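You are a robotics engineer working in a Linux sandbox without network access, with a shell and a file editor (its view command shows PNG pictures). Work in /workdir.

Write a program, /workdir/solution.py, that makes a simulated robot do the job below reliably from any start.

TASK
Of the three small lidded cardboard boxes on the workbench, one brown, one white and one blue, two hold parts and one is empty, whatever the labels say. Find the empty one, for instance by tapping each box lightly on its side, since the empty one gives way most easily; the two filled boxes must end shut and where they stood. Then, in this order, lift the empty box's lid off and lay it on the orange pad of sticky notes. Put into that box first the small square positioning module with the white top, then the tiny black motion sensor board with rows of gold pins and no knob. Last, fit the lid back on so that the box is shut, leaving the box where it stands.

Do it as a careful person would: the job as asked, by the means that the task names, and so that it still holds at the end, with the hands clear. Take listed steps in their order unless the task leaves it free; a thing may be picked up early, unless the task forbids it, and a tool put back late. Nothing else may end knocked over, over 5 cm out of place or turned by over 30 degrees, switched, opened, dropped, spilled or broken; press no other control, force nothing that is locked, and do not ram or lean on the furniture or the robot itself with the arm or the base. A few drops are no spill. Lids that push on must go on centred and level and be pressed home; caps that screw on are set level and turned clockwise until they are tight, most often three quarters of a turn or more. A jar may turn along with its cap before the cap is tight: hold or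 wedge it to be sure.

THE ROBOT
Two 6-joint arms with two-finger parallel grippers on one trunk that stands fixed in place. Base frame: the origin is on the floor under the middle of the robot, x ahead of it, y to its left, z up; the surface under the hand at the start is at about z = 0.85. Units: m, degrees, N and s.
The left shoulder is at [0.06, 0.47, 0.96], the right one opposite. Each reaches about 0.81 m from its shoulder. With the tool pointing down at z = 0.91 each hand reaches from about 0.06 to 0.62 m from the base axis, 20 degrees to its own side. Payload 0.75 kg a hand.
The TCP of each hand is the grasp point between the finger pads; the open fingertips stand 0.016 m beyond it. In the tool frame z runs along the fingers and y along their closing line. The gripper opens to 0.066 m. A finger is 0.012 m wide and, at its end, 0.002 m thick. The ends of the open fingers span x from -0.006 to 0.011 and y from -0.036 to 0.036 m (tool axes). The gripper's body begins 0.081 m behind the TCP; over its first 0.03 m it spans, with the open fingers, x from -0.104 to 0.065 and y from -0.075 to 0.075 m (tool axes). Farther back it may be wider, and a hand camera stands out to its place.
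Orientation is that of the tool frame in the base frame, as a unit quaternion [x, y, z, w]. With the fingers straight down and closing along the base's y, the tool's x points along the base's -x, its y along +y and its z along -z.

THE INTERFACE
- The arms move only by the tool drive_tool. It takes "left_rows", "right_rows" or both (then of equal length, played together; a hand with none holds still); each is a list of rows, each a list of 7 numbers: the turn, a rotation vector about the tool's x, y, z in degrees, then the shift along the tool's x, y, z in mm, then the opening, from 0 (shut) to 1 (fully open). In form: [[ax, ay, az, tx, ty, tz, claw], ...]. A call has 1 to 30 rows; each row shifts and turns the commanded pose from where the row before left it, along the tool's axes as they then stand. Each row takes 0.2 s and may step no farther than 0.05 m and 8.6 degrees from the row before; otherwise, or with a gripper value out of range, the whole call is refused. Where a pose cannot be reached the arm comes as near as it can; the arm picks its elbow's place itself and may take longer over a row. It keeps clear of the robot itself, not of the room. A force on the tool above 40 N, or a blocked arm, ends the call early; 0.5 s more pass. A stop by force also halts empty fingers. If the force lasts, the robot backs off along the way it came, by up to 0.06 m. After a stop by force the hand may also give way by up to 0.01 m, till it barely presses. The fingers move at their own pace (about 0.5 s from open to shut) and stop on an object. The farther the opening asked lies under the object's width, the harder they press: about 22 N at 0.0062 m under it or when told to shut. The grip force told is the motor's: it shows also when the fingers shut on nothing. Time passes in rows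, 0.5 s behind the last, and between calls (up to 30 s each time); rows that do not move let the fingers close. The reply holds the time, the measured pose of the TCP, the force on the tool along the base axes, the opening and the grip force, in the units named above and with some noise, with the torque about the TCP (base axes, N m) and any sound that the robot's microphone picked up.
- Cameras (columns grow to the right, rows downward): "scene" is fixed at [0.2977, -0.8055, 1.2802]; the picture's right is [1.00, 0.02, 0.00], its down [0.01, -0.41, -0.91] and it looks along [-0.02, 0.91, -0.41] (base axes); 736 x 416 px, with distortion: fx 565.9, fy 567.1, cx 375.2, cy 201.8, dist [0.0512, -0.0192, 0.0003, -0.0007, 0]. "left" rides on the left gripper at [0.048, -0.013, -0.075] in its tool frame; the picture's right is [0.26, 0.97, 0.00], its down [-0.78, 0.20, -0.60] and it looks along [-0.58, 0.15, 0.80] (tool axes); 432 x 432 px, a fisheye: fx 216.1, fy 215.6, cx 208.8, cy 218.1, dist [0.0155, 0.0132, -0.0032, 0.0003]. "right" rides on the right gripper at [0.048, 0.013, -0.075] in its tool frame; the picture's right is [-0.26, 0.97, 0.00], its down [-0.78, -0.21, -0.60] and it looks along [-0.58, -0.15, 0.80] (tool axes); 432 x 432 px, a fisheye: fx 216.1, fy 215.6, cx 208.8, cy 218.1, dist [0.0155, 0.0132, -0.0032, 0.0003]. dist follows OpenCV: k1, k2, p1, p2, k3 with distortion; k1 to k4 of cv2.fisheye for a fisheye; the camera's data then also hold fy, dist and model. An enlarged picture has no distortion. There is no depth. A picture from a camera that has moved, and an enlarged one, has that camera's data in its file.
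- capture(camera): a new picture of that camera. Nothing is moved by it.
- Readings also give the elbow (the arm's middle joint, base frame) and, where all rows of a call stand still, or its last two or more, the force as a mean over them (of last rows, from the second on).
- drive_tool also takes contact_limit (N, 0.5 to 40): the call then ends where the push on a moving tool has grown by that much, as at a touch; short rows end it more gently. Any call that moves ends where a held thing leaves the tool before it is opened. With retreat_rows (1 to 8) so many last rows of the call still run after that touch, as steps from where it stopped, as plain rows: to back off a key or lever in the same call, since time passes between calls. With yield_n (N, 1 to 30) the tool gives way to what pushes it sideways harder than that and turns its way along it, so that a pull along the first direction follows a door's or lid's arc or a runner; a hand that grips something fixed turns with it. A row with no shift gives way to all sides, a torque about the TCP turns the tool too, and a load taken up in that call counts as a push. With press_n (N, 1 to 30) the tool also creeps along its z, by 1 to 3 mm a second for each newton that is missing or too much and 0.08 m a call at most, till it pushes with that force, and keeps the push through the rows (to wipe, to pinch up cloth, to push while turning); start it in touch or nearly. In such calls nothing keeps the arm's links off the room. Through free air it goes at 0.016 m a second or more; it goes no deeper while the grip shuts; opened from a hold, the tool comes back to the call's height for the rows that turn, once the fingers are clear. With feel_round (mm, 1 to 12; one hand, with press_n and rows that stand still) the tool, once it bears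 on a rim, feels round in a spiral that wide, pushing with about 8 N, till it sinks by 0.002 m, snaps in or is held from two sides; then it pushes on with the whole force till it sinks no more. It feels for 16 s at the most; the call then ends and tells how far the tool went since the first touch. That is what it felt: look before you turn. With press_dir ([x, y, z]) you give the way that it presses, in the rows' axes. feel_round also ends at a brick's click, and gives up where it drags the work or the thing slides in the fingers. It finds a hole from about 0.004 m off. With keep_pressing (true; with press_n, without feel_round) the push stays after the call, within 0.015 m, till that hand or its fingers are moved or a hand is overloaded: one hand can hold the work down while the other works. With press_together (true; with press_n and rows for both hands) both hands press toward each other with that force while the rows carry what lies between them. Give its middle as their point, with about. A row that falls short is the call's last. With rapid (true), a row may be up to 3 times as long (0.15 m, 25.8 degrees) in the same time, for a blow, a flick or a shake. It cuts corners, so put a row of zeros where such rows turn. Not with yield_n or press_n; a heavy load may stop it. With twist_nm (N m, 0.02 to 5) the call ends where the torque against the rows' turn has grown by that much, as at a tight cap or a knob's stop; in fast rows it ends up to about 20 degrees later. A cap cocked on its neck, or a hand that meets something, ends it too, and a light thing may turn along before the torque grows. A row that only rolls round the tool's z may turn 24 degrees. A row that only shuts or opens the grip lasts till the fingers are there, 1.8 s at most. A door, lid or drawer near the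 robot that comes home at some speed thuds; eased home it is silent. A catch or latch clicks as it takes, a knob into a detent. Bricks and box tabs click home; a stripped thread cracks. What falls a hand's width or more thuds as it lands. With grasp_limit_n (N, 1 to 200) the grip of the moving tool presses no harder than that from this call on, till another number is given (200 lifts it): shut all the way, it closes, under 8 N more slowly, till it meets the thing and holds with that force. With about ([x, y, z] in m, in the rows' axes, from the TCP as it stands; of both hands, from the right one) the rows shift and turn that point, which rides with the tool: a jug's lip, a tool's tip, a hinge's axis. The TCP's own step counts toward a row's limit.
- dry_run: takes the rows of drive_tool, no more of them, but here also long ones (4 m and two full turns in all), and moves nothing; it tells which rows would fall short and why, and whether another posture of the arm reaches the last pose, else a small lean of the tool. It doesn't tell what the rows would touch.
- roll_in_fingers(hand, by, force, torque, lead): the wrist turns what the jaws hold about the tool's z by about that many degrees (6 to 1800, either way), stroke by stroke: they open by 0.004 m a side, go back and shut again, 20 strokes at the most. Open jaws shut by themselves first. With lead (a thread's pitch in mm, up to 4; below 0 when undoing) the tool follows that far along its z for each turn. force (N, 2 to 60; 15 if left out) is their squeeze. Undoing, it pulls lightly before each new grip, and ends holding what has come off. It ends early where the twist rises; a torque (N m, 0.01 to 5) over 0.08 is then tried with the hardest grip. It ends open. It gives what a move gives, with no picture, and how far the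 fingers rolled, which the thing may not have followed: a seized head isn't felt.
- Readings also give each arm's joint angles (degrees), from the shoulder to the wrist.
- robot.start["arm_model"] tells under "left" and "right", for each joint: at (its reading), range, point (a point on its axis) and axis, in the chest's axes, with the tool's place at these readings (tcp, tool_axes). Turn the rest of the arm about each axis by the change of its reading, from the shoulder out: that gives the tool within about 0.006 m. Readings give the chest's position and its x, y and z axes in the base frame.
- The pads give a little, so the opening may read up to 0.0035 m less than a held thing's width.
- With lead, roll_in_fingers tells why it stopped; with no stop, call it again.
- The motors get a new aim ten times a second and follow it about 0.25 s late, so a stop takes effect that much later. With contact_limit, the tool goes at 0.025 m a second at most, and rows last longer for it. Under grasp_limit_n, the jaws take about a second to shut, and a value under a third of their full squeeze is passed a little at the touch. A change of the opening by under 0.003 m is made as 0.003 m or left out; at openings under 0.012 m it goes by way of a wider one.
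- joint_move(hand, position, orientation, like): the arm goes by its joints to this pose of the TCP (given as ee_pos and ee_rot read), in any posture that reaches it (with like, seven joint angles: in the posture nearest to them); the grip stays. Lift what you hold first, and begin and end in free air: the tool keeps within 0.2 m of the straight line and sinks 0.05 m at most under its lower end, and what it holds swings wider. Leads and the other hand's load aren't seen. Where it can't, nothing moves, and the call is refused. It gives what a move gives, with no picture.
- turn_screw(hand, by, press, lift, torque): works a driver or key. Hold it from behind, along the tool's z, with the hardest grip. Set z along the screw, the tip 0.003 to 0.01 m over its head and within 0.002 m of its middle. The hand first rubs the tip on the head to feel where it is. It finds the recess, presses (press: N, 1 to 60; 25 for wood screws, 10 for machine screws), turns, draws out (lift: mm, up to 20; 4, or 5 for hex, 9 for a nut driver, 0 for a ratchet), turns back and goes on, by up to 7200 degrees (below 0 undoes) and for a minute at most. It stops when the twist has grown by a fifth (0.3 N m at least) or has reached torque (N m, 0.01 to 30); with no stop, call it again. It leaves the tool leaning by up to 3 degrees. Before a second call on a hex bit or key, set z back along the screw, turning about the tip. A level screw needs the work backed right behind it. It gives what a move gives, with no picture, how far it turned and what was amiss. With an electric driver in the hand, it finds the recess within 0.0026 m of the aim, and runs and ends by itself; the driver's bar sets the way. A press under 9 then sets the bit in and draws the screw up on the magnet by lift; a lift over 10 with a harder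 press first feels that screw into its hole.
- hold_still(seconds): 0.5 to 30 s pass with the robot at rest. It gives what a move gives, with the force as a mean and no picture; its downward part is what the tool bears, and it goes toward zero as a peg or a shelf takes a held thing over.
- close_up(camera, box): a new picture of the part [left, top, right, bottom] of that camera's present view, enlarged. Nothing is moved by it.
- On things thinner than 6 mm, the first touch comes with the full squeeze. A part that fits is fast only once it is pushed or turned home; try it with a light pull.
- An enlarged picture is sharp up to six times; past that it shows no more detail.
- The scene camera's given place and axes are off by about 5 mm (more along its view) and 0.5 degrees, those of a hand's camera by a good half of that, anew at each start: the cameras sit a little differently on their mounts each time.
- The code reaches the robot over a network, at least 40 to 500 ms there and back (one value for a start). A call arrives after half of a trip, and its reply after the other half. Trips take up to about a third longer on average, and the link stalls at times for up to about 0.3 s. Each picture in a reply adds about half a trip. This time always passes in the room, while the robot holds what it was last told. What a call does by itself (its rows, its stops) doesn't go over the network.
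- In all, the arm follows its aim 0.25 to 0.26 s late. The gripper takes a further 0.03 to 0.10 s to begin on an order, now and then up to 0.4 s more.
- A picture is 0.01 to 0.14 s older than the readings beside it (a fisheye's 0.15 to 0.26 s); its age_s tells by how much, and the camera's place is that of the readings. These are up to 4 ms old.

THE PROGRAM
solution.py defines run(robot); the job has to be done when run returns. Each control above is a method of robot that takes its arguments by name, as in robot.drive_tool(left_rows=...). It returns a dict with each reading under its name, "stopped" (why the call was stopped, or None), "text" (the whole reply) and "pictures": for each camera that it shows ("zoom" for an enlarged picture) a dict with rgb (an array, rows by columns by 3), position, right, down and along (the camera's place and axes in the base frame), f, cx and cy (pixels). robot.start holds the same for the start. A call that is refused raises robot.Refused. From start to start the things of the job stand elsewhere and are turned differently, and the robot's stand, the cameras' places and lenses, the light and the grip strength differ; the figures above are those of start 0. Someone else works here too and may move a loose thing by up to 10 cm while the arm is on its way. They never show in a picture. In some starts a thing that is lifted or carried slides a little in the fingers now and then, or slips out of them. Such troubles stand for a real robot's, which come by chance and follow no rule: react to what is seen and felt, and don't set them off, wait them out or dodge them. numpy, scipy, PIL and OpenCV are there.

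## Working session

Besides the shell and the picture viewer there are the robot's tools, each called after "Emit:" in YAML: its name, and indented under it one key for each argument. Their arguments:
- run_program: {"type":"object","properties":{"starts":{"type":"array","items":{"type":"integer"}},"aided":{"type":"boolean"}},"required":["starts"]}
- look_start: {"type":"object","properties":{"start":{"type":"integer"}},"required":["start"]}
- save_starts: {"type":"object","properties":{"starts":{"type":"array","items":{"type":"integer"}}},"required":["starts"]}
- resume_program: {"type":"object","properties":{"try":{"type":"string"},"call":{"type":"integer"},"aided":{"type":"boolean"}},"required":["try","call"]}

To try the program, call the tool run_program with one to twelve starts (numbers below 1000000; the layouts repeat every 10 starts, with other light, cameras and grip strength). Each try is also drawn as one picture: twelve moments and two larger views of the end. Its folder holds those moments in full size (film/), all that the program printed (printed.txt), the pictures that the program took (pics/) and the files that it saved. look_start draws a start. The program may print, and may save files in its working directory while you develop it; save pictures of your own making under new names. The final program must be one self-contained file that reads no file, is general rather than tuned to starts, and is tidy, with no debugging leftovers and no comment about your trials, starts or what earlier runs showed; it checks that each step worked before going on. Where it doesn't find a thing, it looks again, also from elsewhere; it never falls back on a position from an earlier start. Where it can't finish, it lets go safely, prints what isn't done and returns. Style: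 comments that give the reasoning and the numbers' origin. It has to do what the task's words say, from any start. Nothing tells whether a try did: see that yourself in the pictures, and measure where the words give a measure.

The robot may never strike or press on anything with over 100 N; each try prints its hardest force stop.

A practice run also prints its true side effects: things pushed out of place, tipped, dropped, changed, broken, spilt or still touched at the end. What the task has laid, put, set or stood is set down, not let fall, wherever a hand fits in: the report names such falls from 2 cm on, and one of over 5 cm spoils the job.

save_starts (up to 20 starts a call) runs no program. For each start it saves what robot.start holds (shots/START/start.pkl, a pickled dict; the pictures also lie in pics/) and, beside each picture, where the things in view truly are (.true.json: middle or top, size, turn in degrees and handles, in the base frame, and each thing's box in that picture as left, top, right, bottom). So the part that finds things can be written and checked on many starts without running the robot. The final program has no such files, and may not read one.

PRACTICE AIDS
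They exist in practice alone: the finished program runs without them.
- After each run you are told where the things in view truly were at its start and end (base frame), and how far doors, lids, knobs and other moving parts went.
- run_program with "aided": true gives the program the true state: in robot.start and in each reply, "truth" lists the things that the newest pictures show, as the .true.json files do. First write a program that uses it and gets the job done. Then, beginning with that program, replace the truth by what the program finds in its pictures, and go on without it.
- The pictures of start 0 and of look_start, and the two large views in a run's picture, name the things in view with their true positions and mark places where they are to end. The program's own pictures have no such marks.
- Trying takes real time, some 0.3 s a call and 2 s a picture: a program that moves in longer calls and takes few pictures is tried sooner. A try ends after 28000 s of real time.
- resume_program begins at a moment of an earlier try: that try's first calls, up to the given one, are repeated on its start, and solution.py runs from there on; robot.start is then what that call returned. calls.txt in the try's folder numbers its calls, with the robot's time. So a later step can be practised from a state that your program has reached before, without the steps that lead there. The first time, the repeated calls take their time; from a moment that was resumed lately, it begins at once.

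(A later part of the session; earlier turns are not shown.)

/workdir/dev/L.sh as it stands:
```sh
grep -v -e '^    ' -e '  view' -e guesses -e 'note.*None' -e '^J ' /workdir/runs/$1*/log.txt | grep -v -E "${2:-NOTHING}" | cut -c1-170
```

```bash
cd /workdir; cat dev/p5_job.py
```

```text
# ---------------------------------------------------------------- the job

TRIES = 4       # for each step
FAR = 100       # the cost, in degrees of lean, of a place out of reach, which takes a stop on the way


class Job:
    def __init__(self, robot):
        self.arms = [Arm(robot, side) for side in ("left", "right")]
        self.boxes = [Box(colour) for colour in ("white", "blue", "brown")]
        self.pad = Pad("pad of sticky notes", BENCH + PAD[2])
        self.parts = [Module("positioning module"), Sensor("motion sensor board")]
        self.loose = [box.lid for box in self.boxes] + [self.pad] + self.parts
        self.arm = self.arms[1]                 # the one at work; it is parked before the other moves
        self.held, self.grip = None, None       # what it holds, and that thing's pose in the hand
        self.origin = None                      # where that thing was taken from

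    # -- getting about

    def travel(self, target):
        """Goes over everything on the bench to the target. An empty hand goes higher and faster."""
        here = self.arm.pose
        height = CARRY + (0 if self.held else min(0.03, apart(here.p, target.p) / 3))
        way = [pose.level_with(height) for pose in (here, target) if pose.p[2] < height]
        self.arm.move(*way, target, step=20 * MM if self.held else 35 * MM)

    def park(self):
        self.travel(self.arm.corrected(self.arm.home))
        self.arm.go_home()

    def use(self, arm):
        if arm is not self.arm:
            self.park()
            self.arm = arm
            arm.go_home()

    # -- finding

    def lookouts(self, near):
        """Places to search from, the nearest first; then a second set that looks another way."""
        for x, ys, sideways in ((0.375, (0.08, 0.25, 0.42), False), (0.4, (0.02, 0.17, 0.34, 0.51), True)):
            poses = [(arm, hand([x, y * arm.sign, 1.04], arm.sign * np.pi / 2 if sideways else np.pi))
                     for arm in self.arms for y in ys]
            for arm, pose in sorted(poses, key=lambda entry: apart(entry[1].p, near)):
                yield arm, arm.leaning(pose)

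    def close_view(self, thing, point, radius):
        return self.arm.close_view(point + corners(np.hypot(*thing.size[:2]) * np.ones(3)) * 0.85, radius)

    def note(self, thing, pose):
        """Takes note of where a thing was seen, if it was. One that lies level keeps the arm's frame true."""
        if pose:
            thing.place(self.arm.set_level(pose, thing.rest) if thing.rest else pose)
        log("  note", thing.name, pose, self.arm.side, "level", turn_vector(self.arm.level)[:2] / DEG, "rise", self.arm.rise / MM)
        return pose is not None

    def scan(self, things):
        """Looks for the things from where the hand is, and yields those that it finds."""
        wide, close = self.arm.wide_view(), {}
        keep("wide", wide)
        for thing in things:
            for point in thing.guesses(wide):
                if tuple(point) not in close:
                    close[tuple(point)] = self.close_view(thing, point, 15 * MM)
                    keep("scan " + thing.name, close[tuple(point)], point=point)
                view = close[tuple(point)]
                pose = thing.see(view, Pose(point), 15 * MM)
                # The arm's frame may have been corrected since the picture was taken.
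                if self.note(thing, pose and self.arm.pose @ self.arm.camera @ view.pose.inverse() @ pose):
                    yield thing
                    break

    def find(self, *things):
        """Searches for those of the things whose place is not known."""
        known = [thing.pose.p for thing in things if thing.lost and thing.pose]
        for arm, pose in self.lookouts(known[0] if known else np.array([0.35, 0.0])):
            lost = [thing for thing in things if thing.lost]
            if lost and arm.ready:
                self.use(arm)
                self.travel(pose)
                list(self.scan(lost))
        if any(thing.lost for thing in things):
            raise Trouble("not found: " + ", ".join(thing.name for thing in things if thing.lost))

    def sight(self, thing, slack):
        """Measures a thing from where the hand is. Returns the view if it is within the slack of where
        it was expected; if not, what was planned no longer holds."""
        expected = thing.pose
        view = self.arm.close_view(expected(block(thing.size)), slack)
        keep("look " + thing.name, view, expected=expected)
        if not self.note(thing, thing.see(view, expected, slack)):
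            thing.lost = True
            list(self.scan([thing]))
        elif apart(thing.pose.p, expected.p) < slack and abs((expected.inverse() @ thing.pose).yaw) < 20 * DEG:
            view.pose = self.arm.pose @ self.arm.camera
            return view
        return None

    def look(self, thing, slack):
        view = self.sight(thing, slack)
        if not view:
            raise Trouble(f"the {thing.name} is not where it was expected")
        return view

    def prepare(self):
        """Calibrates each arm: its camera on its fingers, and its frame on a lid or the pad."""
        for arm in (arm for arm in self.arms if not arm.ready):
            self.use(arm)
            calibrated = arm.calibrate_camera()
            log("calibrated", arm.side, calibrated, (arm.camera.p + PINCH - arm.mount.p) / MM)
            for pose in (pose for owner, pose in self.lookouts([0.35, 0.0]) if owner is arm and not arm.ready):
                self.travel(pose)
                calibrated = calibrated or arm.calibrate_camera()
                mark = calibrated and next(self.scan([thing for thing in self.loose if thing.rest]), None)
                if mark:
                    self.align(mark)

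    def align(self, mark):
        """Looks at a level thing from either side of it, with the hand turned alike."""
        arm, sights = self.arm, []
        middle = arm.leaning(hand(mark.pose.p + 0.07 * UP, arm.sign * np.pi / 2) @ Pose([-0.025, 0, 0]), 30 * MM)
        for side in (-1, 1):
            self.travel(middle @ Pose([0, 0.03 * side, 0]))
            self.look(mark, 35 * MM)
            sights.append((mark.pose, arm.pose))
        mark.place(arm.set_roll(mark.pose, *sights[0]))
        arm.ready = True
        log("roll", arm.side, arm.roll / DEG)

    # -- planning

    def crowding(self, thing, points):
        """How much nearer than 8 mm the points come to the other things, in mm."""
        others = [other for other in self.loose + self.boxes if other is not thing and other.pose]
        gaps = [np.max(np.c_[abs(local[:, :2]) - other.size[:2] / 2, local[:, 2]], axis=1).min()
                for other in others for local in [other.pose.inverse()(points)]]
        return max(0.0, 8 - min(gaps) / MM)

    def spot(self, thing, target, arm, grip, start, spare=0.0):
        """The best pose for a hand that comes from the start to put a thing on or into a target, after its cost."""
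        options = [(cost + 0.05 * np.linalg.norm(start.to(pose)[3:]) / DEG, pose) for cost, pose in thing.spots(arm, grip, target)
                   if arm.reaches(pose, thing.lookout(arm, pose), spare=spare)]
        return min(options, key=lambda option: option[0], default=(FAR, None))

    def plan(self, thing, targets):
        """The arm and the grasp, in the thing's axes, that take it to the targets with the least lean
        and with room for the fingers. A hand leans only about its closing line, so both fingers stay as deep."""
        options = []
        for arm in (arm for arm in self.arms if arm.ready):
            for heading in np.arange(0, 2 * np.pi, min(np.pi, thing.period)):
                for lean in np.arange(-20, 31, 2.5) * DEG:
                    grasp = hand(thing.pinch + UP * 4 * MM * abs(np.sin(lean)), heading, lean)
                    pose = thing.pose @ grasp
                    if arm.reaches(pose, pose.raised(LOOK), thing.lookout(arm, pose), spare=10 * MM):
                        fingers = [finger(thing.width + 2 * thing.gap, side, length * MM) for side in (-1, 1) for length in (10, 20, 30)]
                        cost = pose.tilt / DEG + 5 * self.crowding(thing, pose(np.concatenate(fingers)))
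                        cost += sum(self.spot(thing, target, arm, grasp.inverse(), pose, 10 * MM)[0] for target in targets)
                        options.append((cost + 2 * (arm is not self.arm) + 20 * apart(pose.p, arm.shoulder), arm, grasp))
        if not options:
            raise Trouble(f"the {thing.name} is out of reach")
        cost, arm, grasp = min(options, key=lambda option: option[0])
        log("plan", thing.name, cost, arm.side, thing.pose @ grasp)
        return arm, grasp

    # -- handling

    def take(self, thing, *targets):
        """Picks a thing up so that it can be brought to any of the targets."""
        self.find(thing, *targets)
        arm, grasp = self.plan(thing, targets)
        self.use(arm)
        self.travel(thing.lookout(arm, thing.pose @ grasp))
        arm.grip(thing.width + 2 * thing.gap)
        self.look(thing, 20 * MM)
        before = thing.pose, arm.pose
        arm.move((thing.pose @ grasp).raised(LOOK))
        self.look(thing, 8 * MM)
        if thing.rest:
            thing.place(arm.set_roll(thing.pose, *before))
            log("roll", arm.side, arm.roll / DEG)
        arm.settle((thing.pose @ grasp).raised(HOVER), 2 * MM)
        thing.rest = None
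        arm.settle(thing.pose @ grasp)
        arm.grip(0, thing.squeeze)
        log("gripped", thing.name, arm.width / MM, arm.pose.inverse() @ thing.pose)
        if abs(arm.width - thing.width) > thing.play:
            arm.grip(thing.width + 2 * thing.gap)
            raise Trouble(f"the fingers did not get hold of the {thing.name}")
        self.held, self.grip, self.origin = thing, arm.pose.inverse() @ thing.pose, thing.pose
        self.grip.p[1] = 0      # the fingers centre it
        arm.move(arm.pose.raised(10 * MM), step=4 * MM, touching=True)
        arm.move(arm.pose.level_with(max(CARRY, arm.pose.p[2])))
        self.regard()

    def regard(self):
        """Measures how the held thing sits in the fingers, where it may slide."""
        thing, arm = self.held, self.arm
        expected, arm.load = arm.pose @ self.grip, None
        view = arm.close_view(expected(block(thing.size)), 8 * MM)
        keep("held " + thing.name, view, expected=expected)
        pose = thing.see(view, expected, 8 * MM)
        log("regard", thing.name, pose and expected.inverse() @ pose.spun_toward(expected, thing.period))
        if pose:
            pose = Pose(pose.p, expected.R) if thing in self.parts else pose.spun_toward(expected)
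            self.grip = arm.pose.inverse() @ pose
        elif thing not in self.parts:       # the fingers hide much of a part, but little of a lid
            raise Trouble(f"the {thing.name} does not sit right in the fingers")
        arm.load = self.grip(block(thing.size))

    def aim(self, target):
        """The hand's pose that puts the held thing on or into the target."""
        pose = self.spot(self.held, target, self.arm, self.grip, self.arm.pose)[1]
        if pose is None:
            self.put_aside(target.pose.p)
            raise Trouble(f"the {target.name} is too far to get to in one go")
        return pose

    def bring(self, target):
        """Carries the held thing up to the target, and measures both there. Returns the view of the target."""
        for _ in range(3):
            self.travel((target if self.held in self.parts else self.held).lookout(self.arm, self.aim(target)))
            self.regard()
            view = self.sight(target, 20 * MM)
            if view:
                return view
            if target.lost:
                break
        raise Trouble(f"the {target.name} is not where it was expected")

    def release(self, gap):
        """Opens the fingers by the gap and draws them up."""
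        thing, arm = self.held, self.arm
        thing.pose, self.held, arm.load = arm.pose @ self.grip, None, None
        arm.grip(arm.width + gap)
        arm.move(arm.pose.raised(LOOK), step=8 * MM, touching=True)
        arm.grip(FULL_OPENING)

    def set_down(self, pose):
        self.travel(pose.raised(8 * MM))
        self.arm.settle(pose.raised(8 * MM), 2 * MM)
        self.arm.move(pose.raised(-MM), step=3 * MM, touching=True)
        self.release(10 * MM)

    def put_aside(self, near):
        """Sets the held thing down on the free piece of bench that is nearest to a point. The bench
        is known to be there between the things that were seen on it."""
        thing, arm = self.held, self.arm
        seen = np.array([other.pose.p for other in self.loose])
        xs, ys = (np.arange(low, high, 0.01) for low, high in zip(seen.min(0)[:2], seen.max(0)))
        places = [flat((x, y), (arm.pose @ self.grip).yaw, BENCH + thing.size[2]) for x in xs for y in ys]
        cover = np.concatenate([corners((thing.size + 0.03) * [a, b, 1]) for a in (0, 0.5, 1) for b in (0, 0.5, 1)])
        for place in sorted(places, key=lambda place: apart(place.p, near)):
            if not self.crowding(thing, place(cover)) and arm.reaches((place @ self.grip.inverse()).raised(LOOK), spare=10 * MM):
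                return self.set_down(place @ self.grip.inverse())
        raise Trouble(f"there is no room to set the {thing.name} down")

    def recover(self):
        """After a trouble: puts back what is still held, gives up for lost what has slipped out, and parks."""
        thing, arm = self.held, self.arm
        if thing:
            arm.grip(0, thing.squeeze)
            if arm.width > 4 * MM:
                self.set_down(self.origin @ self.grip.inverse())
            else:
                thing.pose, thing.lost, self.held, arm.load = arm.pose @ self.grip, True, None, None
        if arm.pose.p[2] < CARRY:
            arm.move(arm.pose.level_with(CARRY), step=8 * MM, touching=True)
        arm.grip(FULL_OPENING)
        self.park()

    def check_lid(self, lid, target):
        """Looks whether the lid that was just let go lies level on the target. One that rides on a
        box's rim by one end is 5 degrees off, and one that rides on all of it 6 mm too high."""
        self.look(lid, 12 * MM)
        seat = target.pose.raised(target.lid_rise)
        log("check", lid.name, seat.spun_toward(lid.pose, target.period).inverse() @ lid.pose)
        if lid.pose.tilt > 2.8 * DEG or abs(lid.pose.p[2] - seat.p[2]) > 3.5 * MM or apart(lid.pose.p, seat.p) > 12 * MM:
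            raise Trouble(f"the {lid.name} does not sit right on the {target.name}")
        lid.rest = SHUT_TOP if target is lid.box else target.rest + target.lid_rise
        self.note(lid, lid.pose)

    def fit_lid(self, box):
        """The lid has half a millimetre of play, less than the arm's aim. So it goes on like a shoe
        box's: tipped, one corner hooked over the box's corner, drawn against it and lowered level."""
        arm, rim = self.arm, box.pose.spun_toward(self.aim(box) @ self.grip)
        corner = np.r_[np.sign(rim.inverse()(arm.shoulder)[:2]), 0]     # the nearest: tipping then saves reach
        axis = unit(np.cross(UP, corner * BOX[[1, 0, 2]]))              # the diagonal across that corner

        def at(beyond, depth, tilt):
            """The lid's low corner so many mm beyond the box's on both sides and under its rim."""
            pivot = Pose(corner * (BOX / 2 + beyond * MM) - UP * depth * MM, turn(axis * tilt * DEG))
            return rim @ pivot @ Pose(UP * LID[2] - corner * BOX / 2) @ self.grip.inverse()

        # At 11 degrees the lid's side corners are 7 mm over its low one, so 3.5 mm deep is halfway.
        arm.move(at(7, -15, 11), step=15 * MM)
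        arm.settle(at(7, -5, 11), 2 * MM)
        arm.settle(at(7, 3.5, 11), 1.5 * MM)
        # Drawing 6 mm too far makes sure of the touch; the light box slides along, and is taken back.
        arm.move(at(-2.5, 3.5, 11), step=3 * MM, touching=True)
        arm.move(*[at(-2.5 - 3.5 * k, 3.5 + 1.5 * k, 11 * (1 - k)) for k in np.arange(1, 7) / 6], touching=True)
        arm.move(at(0, 5.5, 0), step=4 * MM, touching=True)
        arm.move(at(0, 9, 0), step=4 * MM, touching=True)       # 2.5 mm past home, to press it on
        self.release(14 * MM)
        self.check_lid(box.lid, box)

    # -- the steps

    def survey(self):
        for arm in self.arms:
            arm.go_home()
        self.prepare()
        self.find(*self.loose)

    def open_if_empty(self, box):
        """Lifts the lid and looks into the box. An empty box's lid goes on the pad, any other back on."""
        self.take(box.lid, *{None: (box, self.pad), True: (self.pad,), False: (box,)}[box.empty])
        if not box.empty:
            # Shadows on bare card make up to 5 % of detail, a few parts 25 % or more.
            box.empty = bool(box.contents(self.bring(box))[0] < 0.14)
            print(f"The {box.name} is {'empty' if box.empty else 'filled'}.")
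        if box.empty:
            self.bring(self.pad)
            self.set_down(self.aim(self.pad))
            self.check_lid(box.lid, self.pad)
        else:
            self.fit_lid(box)

    def has_come_in(self, box):
        """Looks whether there is more in the box than before."""
        self.find(box)
        poses = [(arm, box.lookout(arm, hand(box.pose.p, box.pose.yaw + spin)))
                 for arm in self.arms if arm.ready for spin in (0, np.pi)]
        arm, pose = min(poses, key=lambda entry: entry[1].tilt + 0.3 * abs(entry[0].angles(entry[1])[2]) + 0.2 * (entry[0] is not self.arm))
        self.use(arm)
        self.travel(pose)
        filling, end = box.contents(self.look(box, 20 * MM))
        if filling < box.filling + 0.06:      # each part adds 10 % or more
            return False
        box.filling, box.taken_end = filling, end
        return True

    def put_in(self, part, box):
        if part.lost and self.has_come_in(box):
            return
        self.take(part, box)
        self.bring(box)
        pose = self.aim(box)
        log("in box", box.pose.inverse() @ pose @ self.grip, box.pose.inverse() @ pose)
        self.travel(pose.level_with(CARRY))
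        self.arm.settle(pose.level_with(box.pose.p[2] + 12 * MM), 1.5 * MM)
        self.arm.settle(pose, 2.5 * MM)
        self.release(RELEASE)
        part.lost = True
        if not self.has_come_in(box):
            raise Trouble(f"the {part.name} is not in the {box.name}")

    def shut(self, box):
        self.take(box.lid, box)
        self.bring(box)
        self.fit_lid(box)

    def attempt(self, step, *things):
        """Does a step. Each one begins by finding what it needs, so after a trouble it can begin anew."""
        for count in range(TRIES):
            try:
                log("STEP", step.__name__, *[thing.name for thing in things], self.arm.reply["clock"])
                if count:
                    self.recover()
                return step(*things)
            except Trouble as trouble:
                print(f"Trouble: {trouble}.")
                log("TROUBLE", trouble)
        raise Trouble(f"no success in {TRIES} tries")


def run(robot):
    job = Job(robot)
    to_do = ["find the empty box and lay its lid on the pad", "put the positioning module in",
             "put the motion sensor board in", "fit the lid back on"]
    try:
        job.attempt(job.survey)
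        for box in job.boxes:
            job.attempt(job.open_if_empty, box)
            if box.empty:
                break
        else:
            raise Trouble("none of the boxes looks empty")
        to_do.pop(0)
        for part in job.parts:
            job.attempt(job.put_in, part, box)
            to_do.pop(0)
        job.attempt(job.shut, box)
        print(f"Done: both parts are in the {box.name}, and it is shut.")
    except (Trouble, robot.Refused) as trouble:
        print(f"Giving up ({trouble}). Not done: {'; '.join(to_do)}.")
    try:
        job.recover()
    except (Trouble, robot.Refused) as trouble:
        print(f"The {job.arm.side} hand could not be cleared: {trouble}.")
```

```bash
cd /workdir; sh dev/L.sh 025_start3 'note|miss' | head -90; cat dev/v.py; cat dev/ed.py
```

```text
STEP survey 0.00
calibrated left True [ 2.2  1.5 -1.7]
roll left 1.30
calibrated right True [-1.3 -3.2  4.3]
roll right -2.96
STEP open_if_empty white box 162.70
plan white lid 33.08 right <[382.5  40.  867.7] yaw 90.5 tilt [-0.1 17.2]>
roll right -1.35
gripped white lid 48.00 <[ 0.7 -0.7 -4.2] yaw 0.2 tilt [17.3  0.3]>
regard white lid <[0.2 0.  0. ] yaw -0.2 tilt [0.1 0.2]>
regard white lid <[-0.  -0.   0.1] yaw -0.0 tilt [-0.2 -0.1]>
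  contents white box 0.83 0.011 0.50
regard white lid <[ 0.  0. -0.] yaw 0.1 tilt [0.3 0.1]>
check white lid <[0.  0.  1.8] yaw 0.3 tilt [-0.3 -0.3]>
STEP put_in positioning module white box 226.50
plan positioning module 4.70 left <[332.2 112.2 851.1] yaw 40.9 tilt [-0. -0.]>
gripped positioning module 21.50 <[-0.1 -0.5 -4.5] yaw 0.0 tilt [ 0.  -0.2]>
regard positioning module <[-0.2  0.2 -0.4] yaw 0.4 tilt [0.1 0.2]>
regard positioning module <[-0.1  0.  -0.1] yaw 0.5 tilt [ 1.  -1.7]>
in box <[ 10.1  -0.  -12.5] yaw -90.0 tilt [-0. -0.]> <[  9.8  -0.4 -16.4] yaw -90.0 tilt [ 0.2 -0. ]>
  contents white box 0.97 0.116 9.51
STEP put_in motion sensor board white box 290.00
plan motion sensor board 18.30 right <[ 391.3 -104.9  849.6] yaw 25.8 tilt [-0. -0.]>
TROUBLE the motion sensor board is not where it was expected
STEP put_in motion sensor board white box 308.70
plan motion sensor board 19.11 right <[409.2 -54.9 849.6] yaw -147.4 tilt [0. 0.]>
gripped motion sensor board 17.20 <[ 0.6 -0.2 -7.1] yaw 180.0 tilt [ 0.1 -0. ]>
regard motion sensor board <[ 0.5 -0.  -0. ] yaw 0.9 tilt [-0.7 -0.2]>
regard motion sensor board <[ 2.2 -1.  -1.2] yaw 9.8 tilt [ 21.7 -12.4]>
TROUBLE the white box is not where it was expected
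STEP put_in motion sensor board white box 356.60
plan motion sensor board 21.21 right <[411.1 -55.1 853. ] yaw -145.8 tilt [-0.1 -0.1]>
gripped motion sensor board 17.20 <[ 1.   0.1 -8.2] yaw -180.0 tilt [-0. -0.]>
regard motion sensor board <[-0.2 -0.  -0.3] yaw 1.6 tilt [ 0.2 -0.1]>
regard motion sensor board <[ 2.1 -1.  -1.1] yaw 10.4 tilt [ 22.  -12.5]>
TROUBLE the white box is not where it was expected
STEP put_in motion sensor board white box 433.40
plan motion sensor board 21.21 right <[411.3 -55.  848.6] yaw -146.7 tilt [ 0.  -0.1]>
gripped motion sensor board 17.20 <[ 1.5  0.3 -8.8] yaw -179.9 tilt [-0.   0.1]>
regard motion sensor board <[ 1.6 -0.  -1. ] yaw 0.9 tilt [-0.3  0.1]>
regard motion sensor board <[ 2.1 -1.  -1.1] yaw 9.9 tilt [ 21.3 -12.3]>
TROUBLE the white box is not where it was expected
import sys,glob,pickle; sys.path.insert(0,'/workdir/dev')
from lib import *; from mont import mont
def load(path):
    d,k=pickle.load(open(path,'rb')); un=lambda x: Pose(x[1],x[2]) if isinstance(x,tuple) and len(x)==3 and isinstance(x[0],str) else x
    v=View.__new__(View); v.__dict__.update({a:un(b) for a,b in d.items()}); v.rgb=v.rgb.astype(np.float32)
    return v,{a:un(b) for a,b in k.items()}
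def im(path):
    v,k=load(path); i=v.rgb[...,::-1].astype(np.uint8).copy()
    cs,_=cv2.findContours(v.hidden,cv2.RETR_LIST,cv2.CHAIN_APPROX_NONE); cv2.drawContours(i,cs,-1,(0,255,0),1)
    cv2.putText(i,path.split('start')[-1].replace('/views','')[:-3],(3,14),0,.5,(0,0,255),1); return i
def files(run,*ns): return [f for n in ns for f in sorted(glob.glob(f'/workdir/runs/{run}*/views/{int(n):03d}_*' if n.isdigit() else f'/workdir/runs/{run}*/views/*{n}*'))]
if __name__=='__main__':   # v.py cols scale run:n,n,...
    fs=[f for a in sys.argv[3:] for f in files(a.split(':')[0],*a.split(':')[1].split(','))]
    mont([im(f) for f in fs],int(sys.argv[1]),'/workdir/dev/m1.png',float(sys.argv[2]))
class F:
    def __init__(s,n): s.n='/workdir/dev/'+n; s.t=open(s.n).read()
    def __enter__(s): return s
    def __exit__(s,*e):
        if e[0] is None: open(s.n,'w').write(s.t)
    def rep(s,a,b):
        assert s.t.count(a)==1,(s.t.count(a),a); s.t=s.t.replace(a,b)
    def cut(s,a,b,new):
        assert s.t.count(a)==1,(s.t.count(a),a); i=s.t.index(a); j=s.t.index(b,i+len(a)) if b else len(s.t); s.t=s.t[:i]+new+s.t[j:]
```

```bash
cd /workdir; grep -n -A28 'regard motion sensor board <\[ 2.2' runs/025_start3*/log.txt | cut -c1-170 | head -60; ls runs/025_start3*/views | tail -30
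```

```text
658:regard motion sensor board <[ 2.2 -1.  -1.2] yaw 9.8 tilt [ 21.7 -12.4]>
659-  view 62 look white box
660-    fit white box <[383.   50.2 867.1] yaw 89.7 tilt [-2.2  0.9]> 0.65
661-    fit white box <[386.   54.8 869. ] yaw -0.0 tilt [ 0.2 11.8]> 0.51
662-    fit white box <[385.1  56.1 866.9] yaw -0.0 tilt [-10.    3.2]> 0.41
663-    fit white box <[385.6  54.5 870.2] yaw 1.1 tilt [ 1.9 13.4]> 0.47
664-    fit white box <[386.1  55.  868.2] yaw -1.0 tilt [-1.4 10.8]> 0.47
665-    fit white box <[386.1  55.2 870.9] yaw 0.1 tilt [ 0.8 16.7]> 0.44
666-    fit white box <[396.5  56.6 861.5] yaw -0.5 tilt [-1.4  2.2]> 0.66
667-    fit white box <[396.5  60.  858.9] yaw -0.3 tilt [-5.9  3. ]> 0.48
668-    fit white box <[396.5  56.6 861.5] yaw -0.5 tilt [-1.4  2.2]> 0.66
669-    fit white box <[396.5  56.6 861.5] yaw -0.5 tilt [-1.4  2.2]> 0.66
670-    fit white box <[396.5  56.6 861.4] yaw -0.5 tilt [-1.4  2.1]> 0.65
671-    fit white box <[386.3  38.  877.6] yaw -178.7 tilt [ 4.3 -2.5]> 0.34
672-    fit white box <[386.2  36.2 878.4] yaw -178.2 tilt [ 5.  -2.4]> 0.38
673-    fit white box <[386.1  37.2 875.6] yaw 179.9 tilt [ 0.3 -4.4]> 0.42
674-    fit white box <[386.3  38.3 877. ] yaw -179.2 tilt [ 3.3 -2.4]> 0.42
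675-    fit white box <[384.1  38.9 874.9] yaw 176.7 tilt [-5.3  4.3]> 0.40
676-  note white box None right level [-3.3  0.5] rise -4.55
677-  view 63 wide
678-  guesses white box [0.71, 0.7, 0.63, 0.57]
679-  view 64 scan white box
680-    fit white box <[283.4 137.9 873.9] yaw 2.5 tilt [3.1 5.6]> 0.34
681-    fit white box <[291.6 137.9 873.2] yaw 179.2 tilt [-0.3  4.8]> 0.44
682-    fit white box <[289.9 144.4 868.2] yaw 176.8 tilt [-0.5  2.6]> 0.41
683-    fit white box <[290.7 143.4 869.1] yaw 176.0 tilt [-0.9  2.9]> 0.37
684-    fit white box <[291.1 140.3 872.1] yaw 178.4 tilt [0.8 5.3]> 0.39
685-    fit white box <[291.1 139.5 872.3] yaw 179.5 tilt [0.3 5.1]> 0.44
686-    fit white box <[289.3 146.1 867.5] yaw 1.5 tilt [-0.8  4.6]> 0.41
057_scan_motion_sensor_board.pk
058_look_motion_sensor_board.pk
059_look_motion_sensor_board.pk
060_held_motion_sensor_board.pk
061_held_motion_sensor_board.pk
062_look_white_box.pk
063_wide.pk
064_scan_white_box.pk
065_scan_white_box.pk
066_wide.pk
067_scan_white_box.pk
068_look_motion_sensor_board.pk
069_look_motion_sensor_board.pk
070_held_motion_sensor_board.pk
071_held_motion_sensor_board.pk
072_look_white_box.pk
073_wide.pk
074_scan_white_box.pk
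075_scan_white_box.pk
076_wide.pk
077_scan_white_box.pk
078_scan_white_box.pk
079_look_motion_sensor_board.pk
080_look_motion_sensor_board.pk
081_held_motion_sensor_board.pk
082_held_motion_sensor_board.pk
083_look_white_box.pk
084_wide.pk
085_scan_white_box.pk
086_scan_white_box.pk
```

```bash
cd /workdir/dev; python3 v.py 2 0.8 025_start3:62,63,61,72
```

```text
(no output)
```

View /workdir/dev/m1.png

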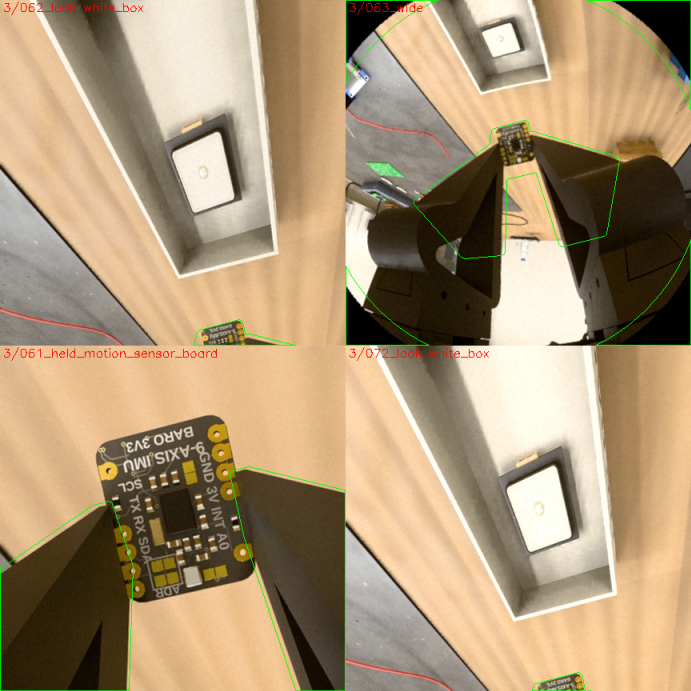

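```bash
cd /workdir; sh dev/L.sh 025_start1 'note|miss' | head -32; echo; sh dev/L.sh 025_start9 'note|miss'; 
```

```text
STEP survey 0.00
calibrated left True [-0.4 -3.   1.2]
roll left 1.15
calibrated right True [-3.   1.7  5. ]
TROUBLE the white lid is not where it was expected
STEP survey 47.50
calibrated right True [-3.   1.7  5. ]
roll right -5.49
STEP open_if_empty white box 183.20
plan white lid 32.30 right <[378.9  37.2 867.7] yaw 90.5 tilt [-0.2 17.2]>
roll right -3.94
gripped white lid 48.10 <[ 0.5 -0.3 -5.9] yaw 0.1 tilt [17.6  0. ]>
regard white lid <[ 1.7  0.1 -0.3] yaw 0.0 tilt [0.3 0.6]>
regard white lid <[-0.  -0.   0.1] yaw 0.0 tilt [-0.1 -0.1]>
  contents white box 0.85 0.009 2.11
regard white lid <[ 0.1  0.1 -6.7] yaw 0.1 tilt [6.2 0. ]>
check white lid <[-0.2  0.2  2.7] yaw 0.0 tilt [0.2 0.2]>
STEP put_in positioning module white box 236.90
plan positioning module 4.55 left <[430.7 133.  842. ] yaw 39.7 tilt [ 0. -0.]>
gripped positioning module 21.30 <[-0.1 -0.5 -4.3] yaw 0.1 tilt [0.  0.1]>
regard positioning module <[ 0.1 -0.1 -0.7] yaw 0.5 tilt [-0.   0.6]>
regard positioning module <[-0.  0. -0.] yaw 0.6 tilt [-0.   0.2]>
in box <[-10.   -0.  -12.5] yaw -90.0 tilt [-0.  0.]> <[ -9.9  -0.  -16.1] yaw -89.9 tilt [-0.1 -0. ]>
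TROUBLE the left arm was stopped: stopped in row 6 (left hand): the held thing left the tool; the commanded pose is now the measured one
STEP put_in positioning module white box 275.70
  contents white box 0.95 0.133 -8.71
STEP put_in motion sensor board white box 301.90
plan motion sensor board 37.00 right <[ 374.2 -117.1  850.6] yaw -51.6 tilt [-13.6  17.2]>
gripped motion sensor board 17.30 <[-1.5 -1.1 -6.8] yaw -179.9 tilt [-22.    0.1]>
regard motion sensor board <[ 0.  -0.2 -0.4] yaw 0.2 tilt [-0.6 -0. ]>
regard motion sensor board <[ 0.4  0.4 -1.3] yaw -3.6 tilt [2.6 5.2]>
in box <[15.   0.4 -2. ] yaw -90.1 tilt [-5.1  3.2]> <[15.3 -0.7 -7.2] yaw 87.8 tilt [  4.7 -24.9]>

STEP survey 0.00
calibrated left True [ 3.1 -2.  -3.4]
roll left 1.71
calibrated right True [ 4.1  1.2 -1.7]
roll right 2.29
STEP open_if_empty white box 107.70
plan white lid 10.17 right <[ 376.6 -190.3  866.5] yaw 89.8 tilt [0. 0.]>
roll right 2.36
gripped white lid 48.10 <[-0.3 -0.6 -5.9] yaw 0.1 tilt [0.  0.1]>
regard white lid None
TROUBLE the white lid does not sit right in the fingers
STEP open_if_empty white box 132.80
plan white lid 10.37 right <[ 378.2 -191.5  866.2] yaw 89.4 tilt [0.  0.2]>
gripped white lid 48.10 <[ 0.3 -0.5 -6.2] yaw -0.1 tilt [ 0. -0.]>
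regard white lid <[-0.3  0.  -0.2] yaw -0.3 tilt [0.1 0.3]>
regard white lid <[ 0.  -0.   0.1] yaw -0.0 tilt [-0.1 -0.1]>
  contents white box 0.86 0.012 2.74
regard white lid <[-0.1  0.  -0.1] yaw 0.0 tilt [ 0.1 -0. ]>
check white lid <[ 0.8 -1.6  1.1] yaw 0.5 tilt [-0.3  0.5]>
STEP put_in positioning module white box 203.10
plan positioning module 4.09 right <[434.5 -72.1 848.7] yaw 125.5 tilt [-0. -0.]>
gripped positioning module 21.10 <[-0.4  0.2 -4.8] yaw 89.9 tilt [ 0.1 -0.1]>
regard positioning module <[-0.3 -0.3 -0.2] yaw 0.2 tilt [-0.1 -0.2]>
regard positioning module <[0.1 0.2 0.4] yaw 0.4 tilt [0. 0.]>
in box <[ -9.6   0.  -12.5] yaw 0.0 tilt [-0. -0.]> <[ -9.3   0.6 -17.4] yaw 89.9 tilt [-0.1  0.1]>
  contents white box 1.00 0.134 -14.23
STEP put_in motion sensor board white box 255.30
plan motion sensor board -3.35 right <[ 358.4 -286.   848. ] yaw 61.0 tilt [-0.  0.]>
gripped motion sensor board 17.30 <[ 1.   0.2 -8.1] yaw -179.8 tilt [0.2 0.1]>
regard motion sensor board <[ 0.7 -0.2 -3.5] yaw 0.8 tilt [-0.2  0.1]>
regard motion sensor board <[ 0.2 -0.1 -1.5] yaw 0.8 tilt [ 0.  -0.1]>
in box <[16.2  0.2 -4. ] yaw -180.0 tilt [-0. -0.]> <[16.2 -0.  -7.2] yaw 0.2 tilt [ 0.2 -0.1]>
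  contents white box 1.00 0.250 8.87
STEP shut white box 318.10
plan white lid 37.93 right <[ 245.1 -431.6  861.5] yaw 122.7 tilt [0. 0.]>
roll right -0.81
gripped white lid 47.90 <[ 0.8 -0.9 -6.8] yaw 0.1 tilt [-0.1  0.1]>
regard white lid <[-0.  0. -1.] yaw 0.2 tilt [ 1.1 -0.2]>
TROUBLE the right arm was stopped: stopped in row 18 (right hand): the held thing left the tool; the commanded pose is now the measured one
STEP shut white box 348.70
plan white lid 39.83 right <[ 249.2 -430.7  861.5] yaw -54.0 tilt [0.3 0.1]>
TROUBLE the white lid is not where it was expected
STEP shut white box 382.70
plan white lid 67.88 right <[ 304.8 -236.1  855.3] yaw 91.6 tilt [-0.5  2.1]>
gripped white lid 47.90 <[ 0.5  0.1 -6.7] yaw -0.2 tilt [2.4 0.2]>
regard white lid <[-0.1  0.1 -0.7] yaw -0.2 tilt [1.  0.6]>
regard white lid <[ 0.  0. -0.] yaw 0.0 tilt [-0.  0.]>
check white lid <[ 1.3 -0.5  4.9] yaw -0.0 tilt [-1.   8.4]>
TROUBLE the white lid does not sit right on the white box
STEP shut white box 470.30
plan white lid 17.47 right <[ 378.1 -187.4  871.5] yaw 92.1 tilt [8.4 1.3]>
gripped white lid 47.90 <[-0.3 -0.9 -5.3] yaw -0.3 tilt [-0.   0.2]>
regard white lid <[-0.3  0.1 -0.4] yaw -0.3 tilt [0.8 0.5]>
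regard white lid <[0.  0.  0.1] yaw -0.0 tilt [-0.1  0. ]>
check white lid <[ 1.8 -5.3  1.6] yaw -0.6 tilt [-0.7 -0.3]>
```

```bash
cd /workdir; grep -n -B22 -m1 'TROUBLE' runs/025_start1*/log.txt | cut -c1-150; echo; grep -n -B22 -m1 'TROUBLE' runs/025_start9*/log.txt | cut -c1-150;  echo; grep -n -A22 'left the tool' runs/025_start9*/log.txt | grep -v '    fit' | cut -c1-150
```

```text
55-    fit white lid <[378.8  35.7 870.9] yaw 86.3 tilt [ 0.3 -1.7]> 1.00
56-    fit white lid <[378.8  35.7 870.9] yaw 86.3 tilt [ 0.3 -1.7]> 1.00
57-    fit white lid <[377.8  35.6 871.8] yaw 85.8 tilt [-1.  -0.4]> 1.00
58-    fit white lid <[377.8  35.6 871.8] yaw 85.8 tilt [-1.  -0.4]> 1.00
59-    fit white lid <[378.8  35.7 870.9] yaw 86.3 tilt [ 0.3 -1.7]> 1.00
60-    fit white lid <[378.8  35.7 870.9] yaw 86.3 tilt [ 0.2 -1.7]> 1.00
61-    fit white lid <[378.8  35.7 870.9] yaw 86.3 tilt [ 0.2 -1.7]> 1.00
62-    fit white lid <[377.8  35.6 871.8] yaw 85.8 tilt [-1.  -0.4]> 1.00
63-    fit white lid <[377.8  35.6 871.8] yaw 85.8 tilt [-1.1 -0.4]> 1.00
64-    fit white lid <[378.8  35.7 870.9] yaw 86.3 tilt [ 0.2 -1.7]> 1.00
65-    fit white lid <[378.8  35.7 870.9] yaw 86.3 tilt [ 0.3 -1.7]> 1.00
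66-    fit white lid <[378.8  35.7 870.9] yaw 86.3 tilt [ 0.3 -1.7]> 1.00
67-    fit white lid <[377.8  35.6 871.9] yaw 85.8 tilt [-1.  -0.4]> 1.00
68-    fit white lid <[377.8  35.6 871.8] yaw 85.8 tilt [-1.  -0.4]> 1.00
69-    fit white lid <[378.8  35.7 870.9] yaw 86.3 tilt [ 0.3 -1.7]> 1.00
70-  note white lid None right level [-3.9 -0.6] rise -3.84
71-  view 10 wide
72-  guesses white lid [0.93, 0.61, 0.61, 0.55]
73-  view 11 scan white lid
74-    fit white lid <[377.7  34.  872.5] yaw -4.1 tilt [-7.3  0.9]> 0.49
75-    fit white lid <[378.1  36.  871.4] yaw 85.8 tilt [-0.7 -0.5]> 1.00
76-  note white lid <[378.1  36.  871.4] yaw 85.8 tilt [-0.7 -0.5]> right level [-3.5  0.1] rise -2.11
77:TROUBLE the white lid is not where it was expected

305-  miss [-0.3 -0.2 -0.4] 0
306-gripped white lid 48.10 <[-0.3 -0.6 -5.9] yaw 0.1 tilt [0.  0.1]>
307-  miss [0.1 0.4 0.2] 1
308-  miss [-0.1  0.2  1.7] 0
309-  view 34 held white lid
310-    fit white lid <[ 379.5 -190.2  899.9] yaw 89.5 tilt [-0.7  1.9]> 0.81
311-    fit white lid <[ 379.5 -190.2  899.9] yaw 89.5 tilt [-0.7  1.9]> 0.81
312-    fit white lid <[ 379.5 -190.2  899.9] yaw 89.5 tilt [-0.7  1.9]> 0.81
313-    fit white lid <[ 379.5 -190.2  899.9] yaw 89.5 tilt [-0.7  1.9]> 0.81
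314-    fit white lid <[ 379.5 -190.2  899.9] yaw 89.5 tilt [-0.7  1.9]> 0.81
315-    fit white lid <[ 379.7 -188.8  900.6] yaw 90.0 tilt [-1.3  3.1]> 0.76
316-    fit white lid <[ 379.5 -190.2  899.9] yaw 89.5 tilt [-0.7  1.9]> 0.82
317-    fit white lid <[ 379.5 -190.2  899.9] yaw 89.5 tilt [-0.7  1.9]> 0.82
318-    fit white lid <[ 379.5 -190.2  899.9] yaw 89.5 tilt [-0.7  1.9]> 0.82
319-    fit white lid <[ 379.5 -190.2  899.9] yaw 89.5 tilt [-0.7  1.9]> 0.82
320-    fit white lid <[ 379.5 -190.2  899.9] yaw 89.5 tilt [-0.7  1.9]> 0.82
321-    fit white lid <[ 379.7 -188.8  900.6] yaw 90.0 tilt [-1.3  3.1]> 0.76
322-    fit white lid <[ 379.7 -188.8  900.6] yaw 90.0 tilt [-1.3  3.1]> 0.76
323-    fit white lid <[ 379.7 -188.8  900.6] yaw 90.0 tilt [-1.3  3.1]> 0.76
324-    fit white lid <[ 379.7 -188.8  900.6] yaw 90.0 tilt [-1.3  3.1]> 0.76
325-    fit white lid <[ 379.7 -188.8  900.6] yaw 90.0 tilt [-1.3  3.1]> 0.76
326-regard white lid None
327:TROUBLE the white lid does not sit right in the fingers

501:TROUBLE the right arm was stopped: stopped in row 18 (right hand): the held thing left the tool; the commanded pose is now the measured one
502-STEP shut white box 348.70
503-  miss [-0.3 -0.6 -3.4] 0
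504-  miss [-1.1 -0.8 -2. ] 0
505-  miss [-2.7 -1.2 -1. ] 1
506-  miss [-2.8 -0.7 -4. ] 1
507-  miss [-2.4 -0.6 -3.6] 1
508-  miss [-0.1  2.4 -2.8] 0
509-plan white lid 39.83 right <[ 249.2 -430.7  861.5] yaw -54.0 tilt [0.3 0.1]>
510-  miss [-0.5  0.2  2. ] 0
511-  view 58 look white lid
```

```bash
cd /workdir; ls runs/025_start9; grep -n -E '^\s*[0-9]+.*(34[5-9]|35[0-4])\.[0-9]' runs/025_start9/calls.txt | cut -c1-250 | head; sed -n 40,54p runs/025_start1*/log.txt | cut -c1-150; cd dev;  python3 v.py 2 0.9 025_start1:9 025_start9:34
```

```text
calls.txt
film
film.png
log.txt
pics
printed.txt
solution.py
views
183:183 348.7 s drive_tool
184:184 350.1 s drive_tool
185:185 354.7 s drive_tool
  miss [ 0.2  0.8 -0.7] 0
  view 6 wide
  guesses white lid [0.87, 0.72, 0.64, 0.6]
  view 7 scan white lid
    fit white lid <[380.1  52.1 862.2] yaw -3.4 tilt [ 1.5 -1.8]> 0.56
    fit white lid <[378.1  43.8 879.4] yaw 86.7 tilt [ 2.2 -2.7]> 1.00
  note white lid <[378.1  43.8 879.4] yaw 86.7 tilt [ 2.2 -2.7]> right level [-3.4  0.7] rise -0.91
  miss [1.3 1.3 7. ] 0
  view 8 look white lid
    fit white lid <[385.5  38.5 870.9] yaw 86.6 tilt [ 1.6 -7.2]> 0.70
    fit white lid <[377.7  38.4 876.7] yaw 86.2 tilt [1.1 0.8]> 1.00
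  note white lid <[377.7  38.4 876.7] yaw 86.2 tilt [1.1 0.8]> right level [-3.9 -0.6] rise -3.84
  miss [ 0.4 -1.2  2.6] 0
  view 9 look white lid
    fit white lid <[377.8  35.6 871.8] yaw 85.8 tilt [-1.1 -0.4]> 1.00
```

View /workdir/dev/m1.png

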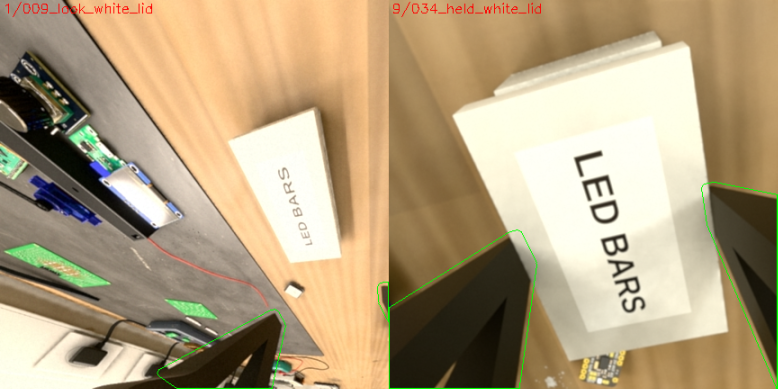

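```bash
cd /workdir; grep -v -e '^    ' -e guesses runs/025_start9*/log.txt | grep -n -A34 'plan white lid 67.88' | cut -c1-150; echo;  grep -v -e '^    ' -e guesses runs/025_start7*/log.txt | grep -A60 'STEP shut' | head -64| cut -c1-150
```

```text
254:plan white lid 67.88 right <[ 304.8 -236.1  855.3] yaw 91.6 tilt [-0.5  2.1]>
255-  miss [-0.   0.5 -1.4] 0
256-  view 69 look white lid
257-  note white lid <[ 314.3 -230.3  859.4] yaw 89.4 tilt [-1.4  0.2]> right level [-4.5 -0.1] rise -2.20
258-  miss [0.4 0.1 0.8] 0
259-  view 70 look white lid
260-  note white lid <[ 317.2 -233.6  858.8] yaw 89.3 tilt [-0.5  0.1]> right level [-4.5 -0.1] rise -2.20
261-  miss [ 1.7 -0.   1.2] 0
262-  miss [0.1 0.7 0.2] 0
263-gripped white lid 47.90 <[ 0.5  0.1 -6.7] yaw -0.2 tilt [2.4 0.2]>
264-  miss [-0.2 -0.4  0.6] 1
265-  miss [-0.1  0.1  0.7] 0
266-  view 71 held white lid
267-regard white lid <[-0.1  0.1 -0.7] yaw -0.2 tilt [1.  0.6]>
268-  miss [ 0.4 -1.5 -1.7] 0
269-  view 72 held white lid
270-regard white lid <[ 0.  0. -0.] yaw 0.0 tilt [-0.  0.]>
271-  view 73 look white box
272-  note white box <[ 377.4 -189.1  872.2] yaw 92.1 tilt [-0.9  0.3]> right level [-3.7  0.5] rise -2.12
273-  miss [ 1.4 -0.5  1.8] 0
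274-  miss [ 0.1 -0.6 -0.8] 0
275-  miss [0.8 1.2 1.1] 0
276-  miss [0.6 0.3 0.3] 1
277-  miss [-1.2 -0.8 -3.9] 1
278-  miss [-1.8 -1.8 -3.9] 1
279-  miss [-1.7 -1.2 -2.1] 1
280-  miss [-1.4 -0.5  0.4] 1
281-  view 74 look white lid
282-  note white lid <[ 377.2 -187.5  877.9] yaw 92.1 tilt [-8.4 -1.3]> right level [-3.7  0.5] rise -2.12
283-check white lid <[ 1.3 -0.5  4.9] yaw -0.0 tilt [-1.   8.4]>
284-TROUBLE the white lid does not sit right on the white box
285-STEP shut white box 470.30
286-  miss [-1.6 -0.5 -1.3] 1
287-  miss [ 1.2  0.3 -1.3] 0
288-plan white lid 17.47 right <[ 378.1 -187.4  871.5] yaw 92.1 tilt [8.4 1.3]>

STEP shut white box 295.10
plan white lid 43.70 left <[239.3 -37.8 861.5] yaw -97.8 tilt [0. 0.]>
  miss [ 0.6 -0.7 -1.2] 0
  view 70 look white lid
  note white lid <[239.8 -37.7 868.1] yaw 81.8 tilt [-0.2 -0.2]> left level [-2.5  0.4] rise 0.02
  miss [1.  1.7 0.8] 0
  view 71 look white lid
  note white lid <[239.3 -38.3 868.3] yaw 82.2 tilt [0.4 0.8]> left level [-1.9  1. ] rise -0.25
roll left -3.28
  miss [-0.8  2.5  0.2] 0
  miss [0.2 0.3 1.2] 0
  miss [0.  1.1 0.4] 0
gripped white lid 47.80 <[-0.3  0.2 -6.8] yaw 179.7 tilt [0.1 0.1]>
  miss [-0.4  0.9 -2.2] 1
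  miss [-1.2  0.2 -1.7] 0
  view 72 held white lid
regard white lid <[-0.2  0.  -0.4] yaw -0.3 tilt [-0.5 -0.2]>
  miss [ 1.5 -0.8  0.5] 0
  view 73 held white lid
regard white lid <[-0.1 -0.1 -2.5] yaw 0.0 tilt [-0.1 -0.1]>
  view 74 look white box
  note white box <[381.4 237.2 870.3] yaw 90.4 tilt [ 0.3 -0.7]> left level [-2.3  0.3] rise 0.11
  miss [ 0.2 -2.3  1. ] 0
  miss [-1.1  0.8 -1.8] 0
  miss [ 0.2  0.3 -0.4] 0
  miss [ 1.  -0.5  0.4] 1
  miss [ 0.4 -1.8 -2.2] 1
  miss [-0.3 -0.2 -2.1] 1
  miss [-0.2 -0.1 -4.6] 1
  miss [ 0.8 -0.5 -0.4] 1
  view 75 look white lid
  note white lid <[382.2 236.5 877.5] yaw 90.5 tilt [-0.1  6.4]> left level [-2.3  0.3] rise 0.11
check white lid <[-0.1 -0.6  4.5] yaw 0.1 tilt [6.4 0. ]>
TROUBLE the white lid does not sit right on the white box
STEP shut white box 356.50
  miss [ 1.7 -1.5  0.3] 0
plan white lid 9.42 left <[382.2 235.9 871.5] yaw 90.5 tilt [0.  1.1]>
  miss [-1.5 -0.8  0.4] 0
  view 76 look white lid
  note white lid <[381.9 234.9 877.1] yaw 90.9 tilt [0.3 5.9]> left level [-2.3  0.3] rise 0.11
  miss [ 3.3 -1.7  3.7] 0
  view 77 look white lid
  note white lid <[382.2 236.2 877.4] yaw 90.7 tilt [-0.5  5.6]> left level [-2.3  0.3] rise 0.11
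  miss [ 0.1 -0.  -0.7] 0
  miss [-0.8  0.8 -1.8] 0
  miss [ 1.  -0.9  0.6] 0
  miss [ 0.8 -0.7 -0.1] 0
gripped white lid 47.80 <[ 0.8  0.  -5.7] yaw 0.0 tilt [ 7.2 -0. ]>
  miss [0.1 0.7 2.5] 1
  miss [0.6 0.8 2.2] 0
  view 78 held white lid
regard white lid <[-0.7 -0.  -0.5] yaw -0.1 tilt [ 1.  -0.4]>
  miss [1.2 0.1 1.7] 0
  view 79 held white lid
regard white lid <[ 0.  0. -0.] yaw 0.0 tilt [0.1 0.2]>
  view 80 look white box
  note white box <[382.3 232.1 871.4] yaw 91.0 tilt [-0.7  0.4]> left level [-2.4  1.1] rise -0.80
  miss [-1.1 -2.   0.3] 0
  miss [-0.1 -0.7 -1.8] 0
  miss [ 0.3 -0.1  1.7] 0
  miss [-0.1 -0.2  0.5] 0
  miss [ 0.   0.7 -0.2] 1
  miss [1.5 1.7 0.7] 1
  miss [1.1 1.9 0.9] 1
```

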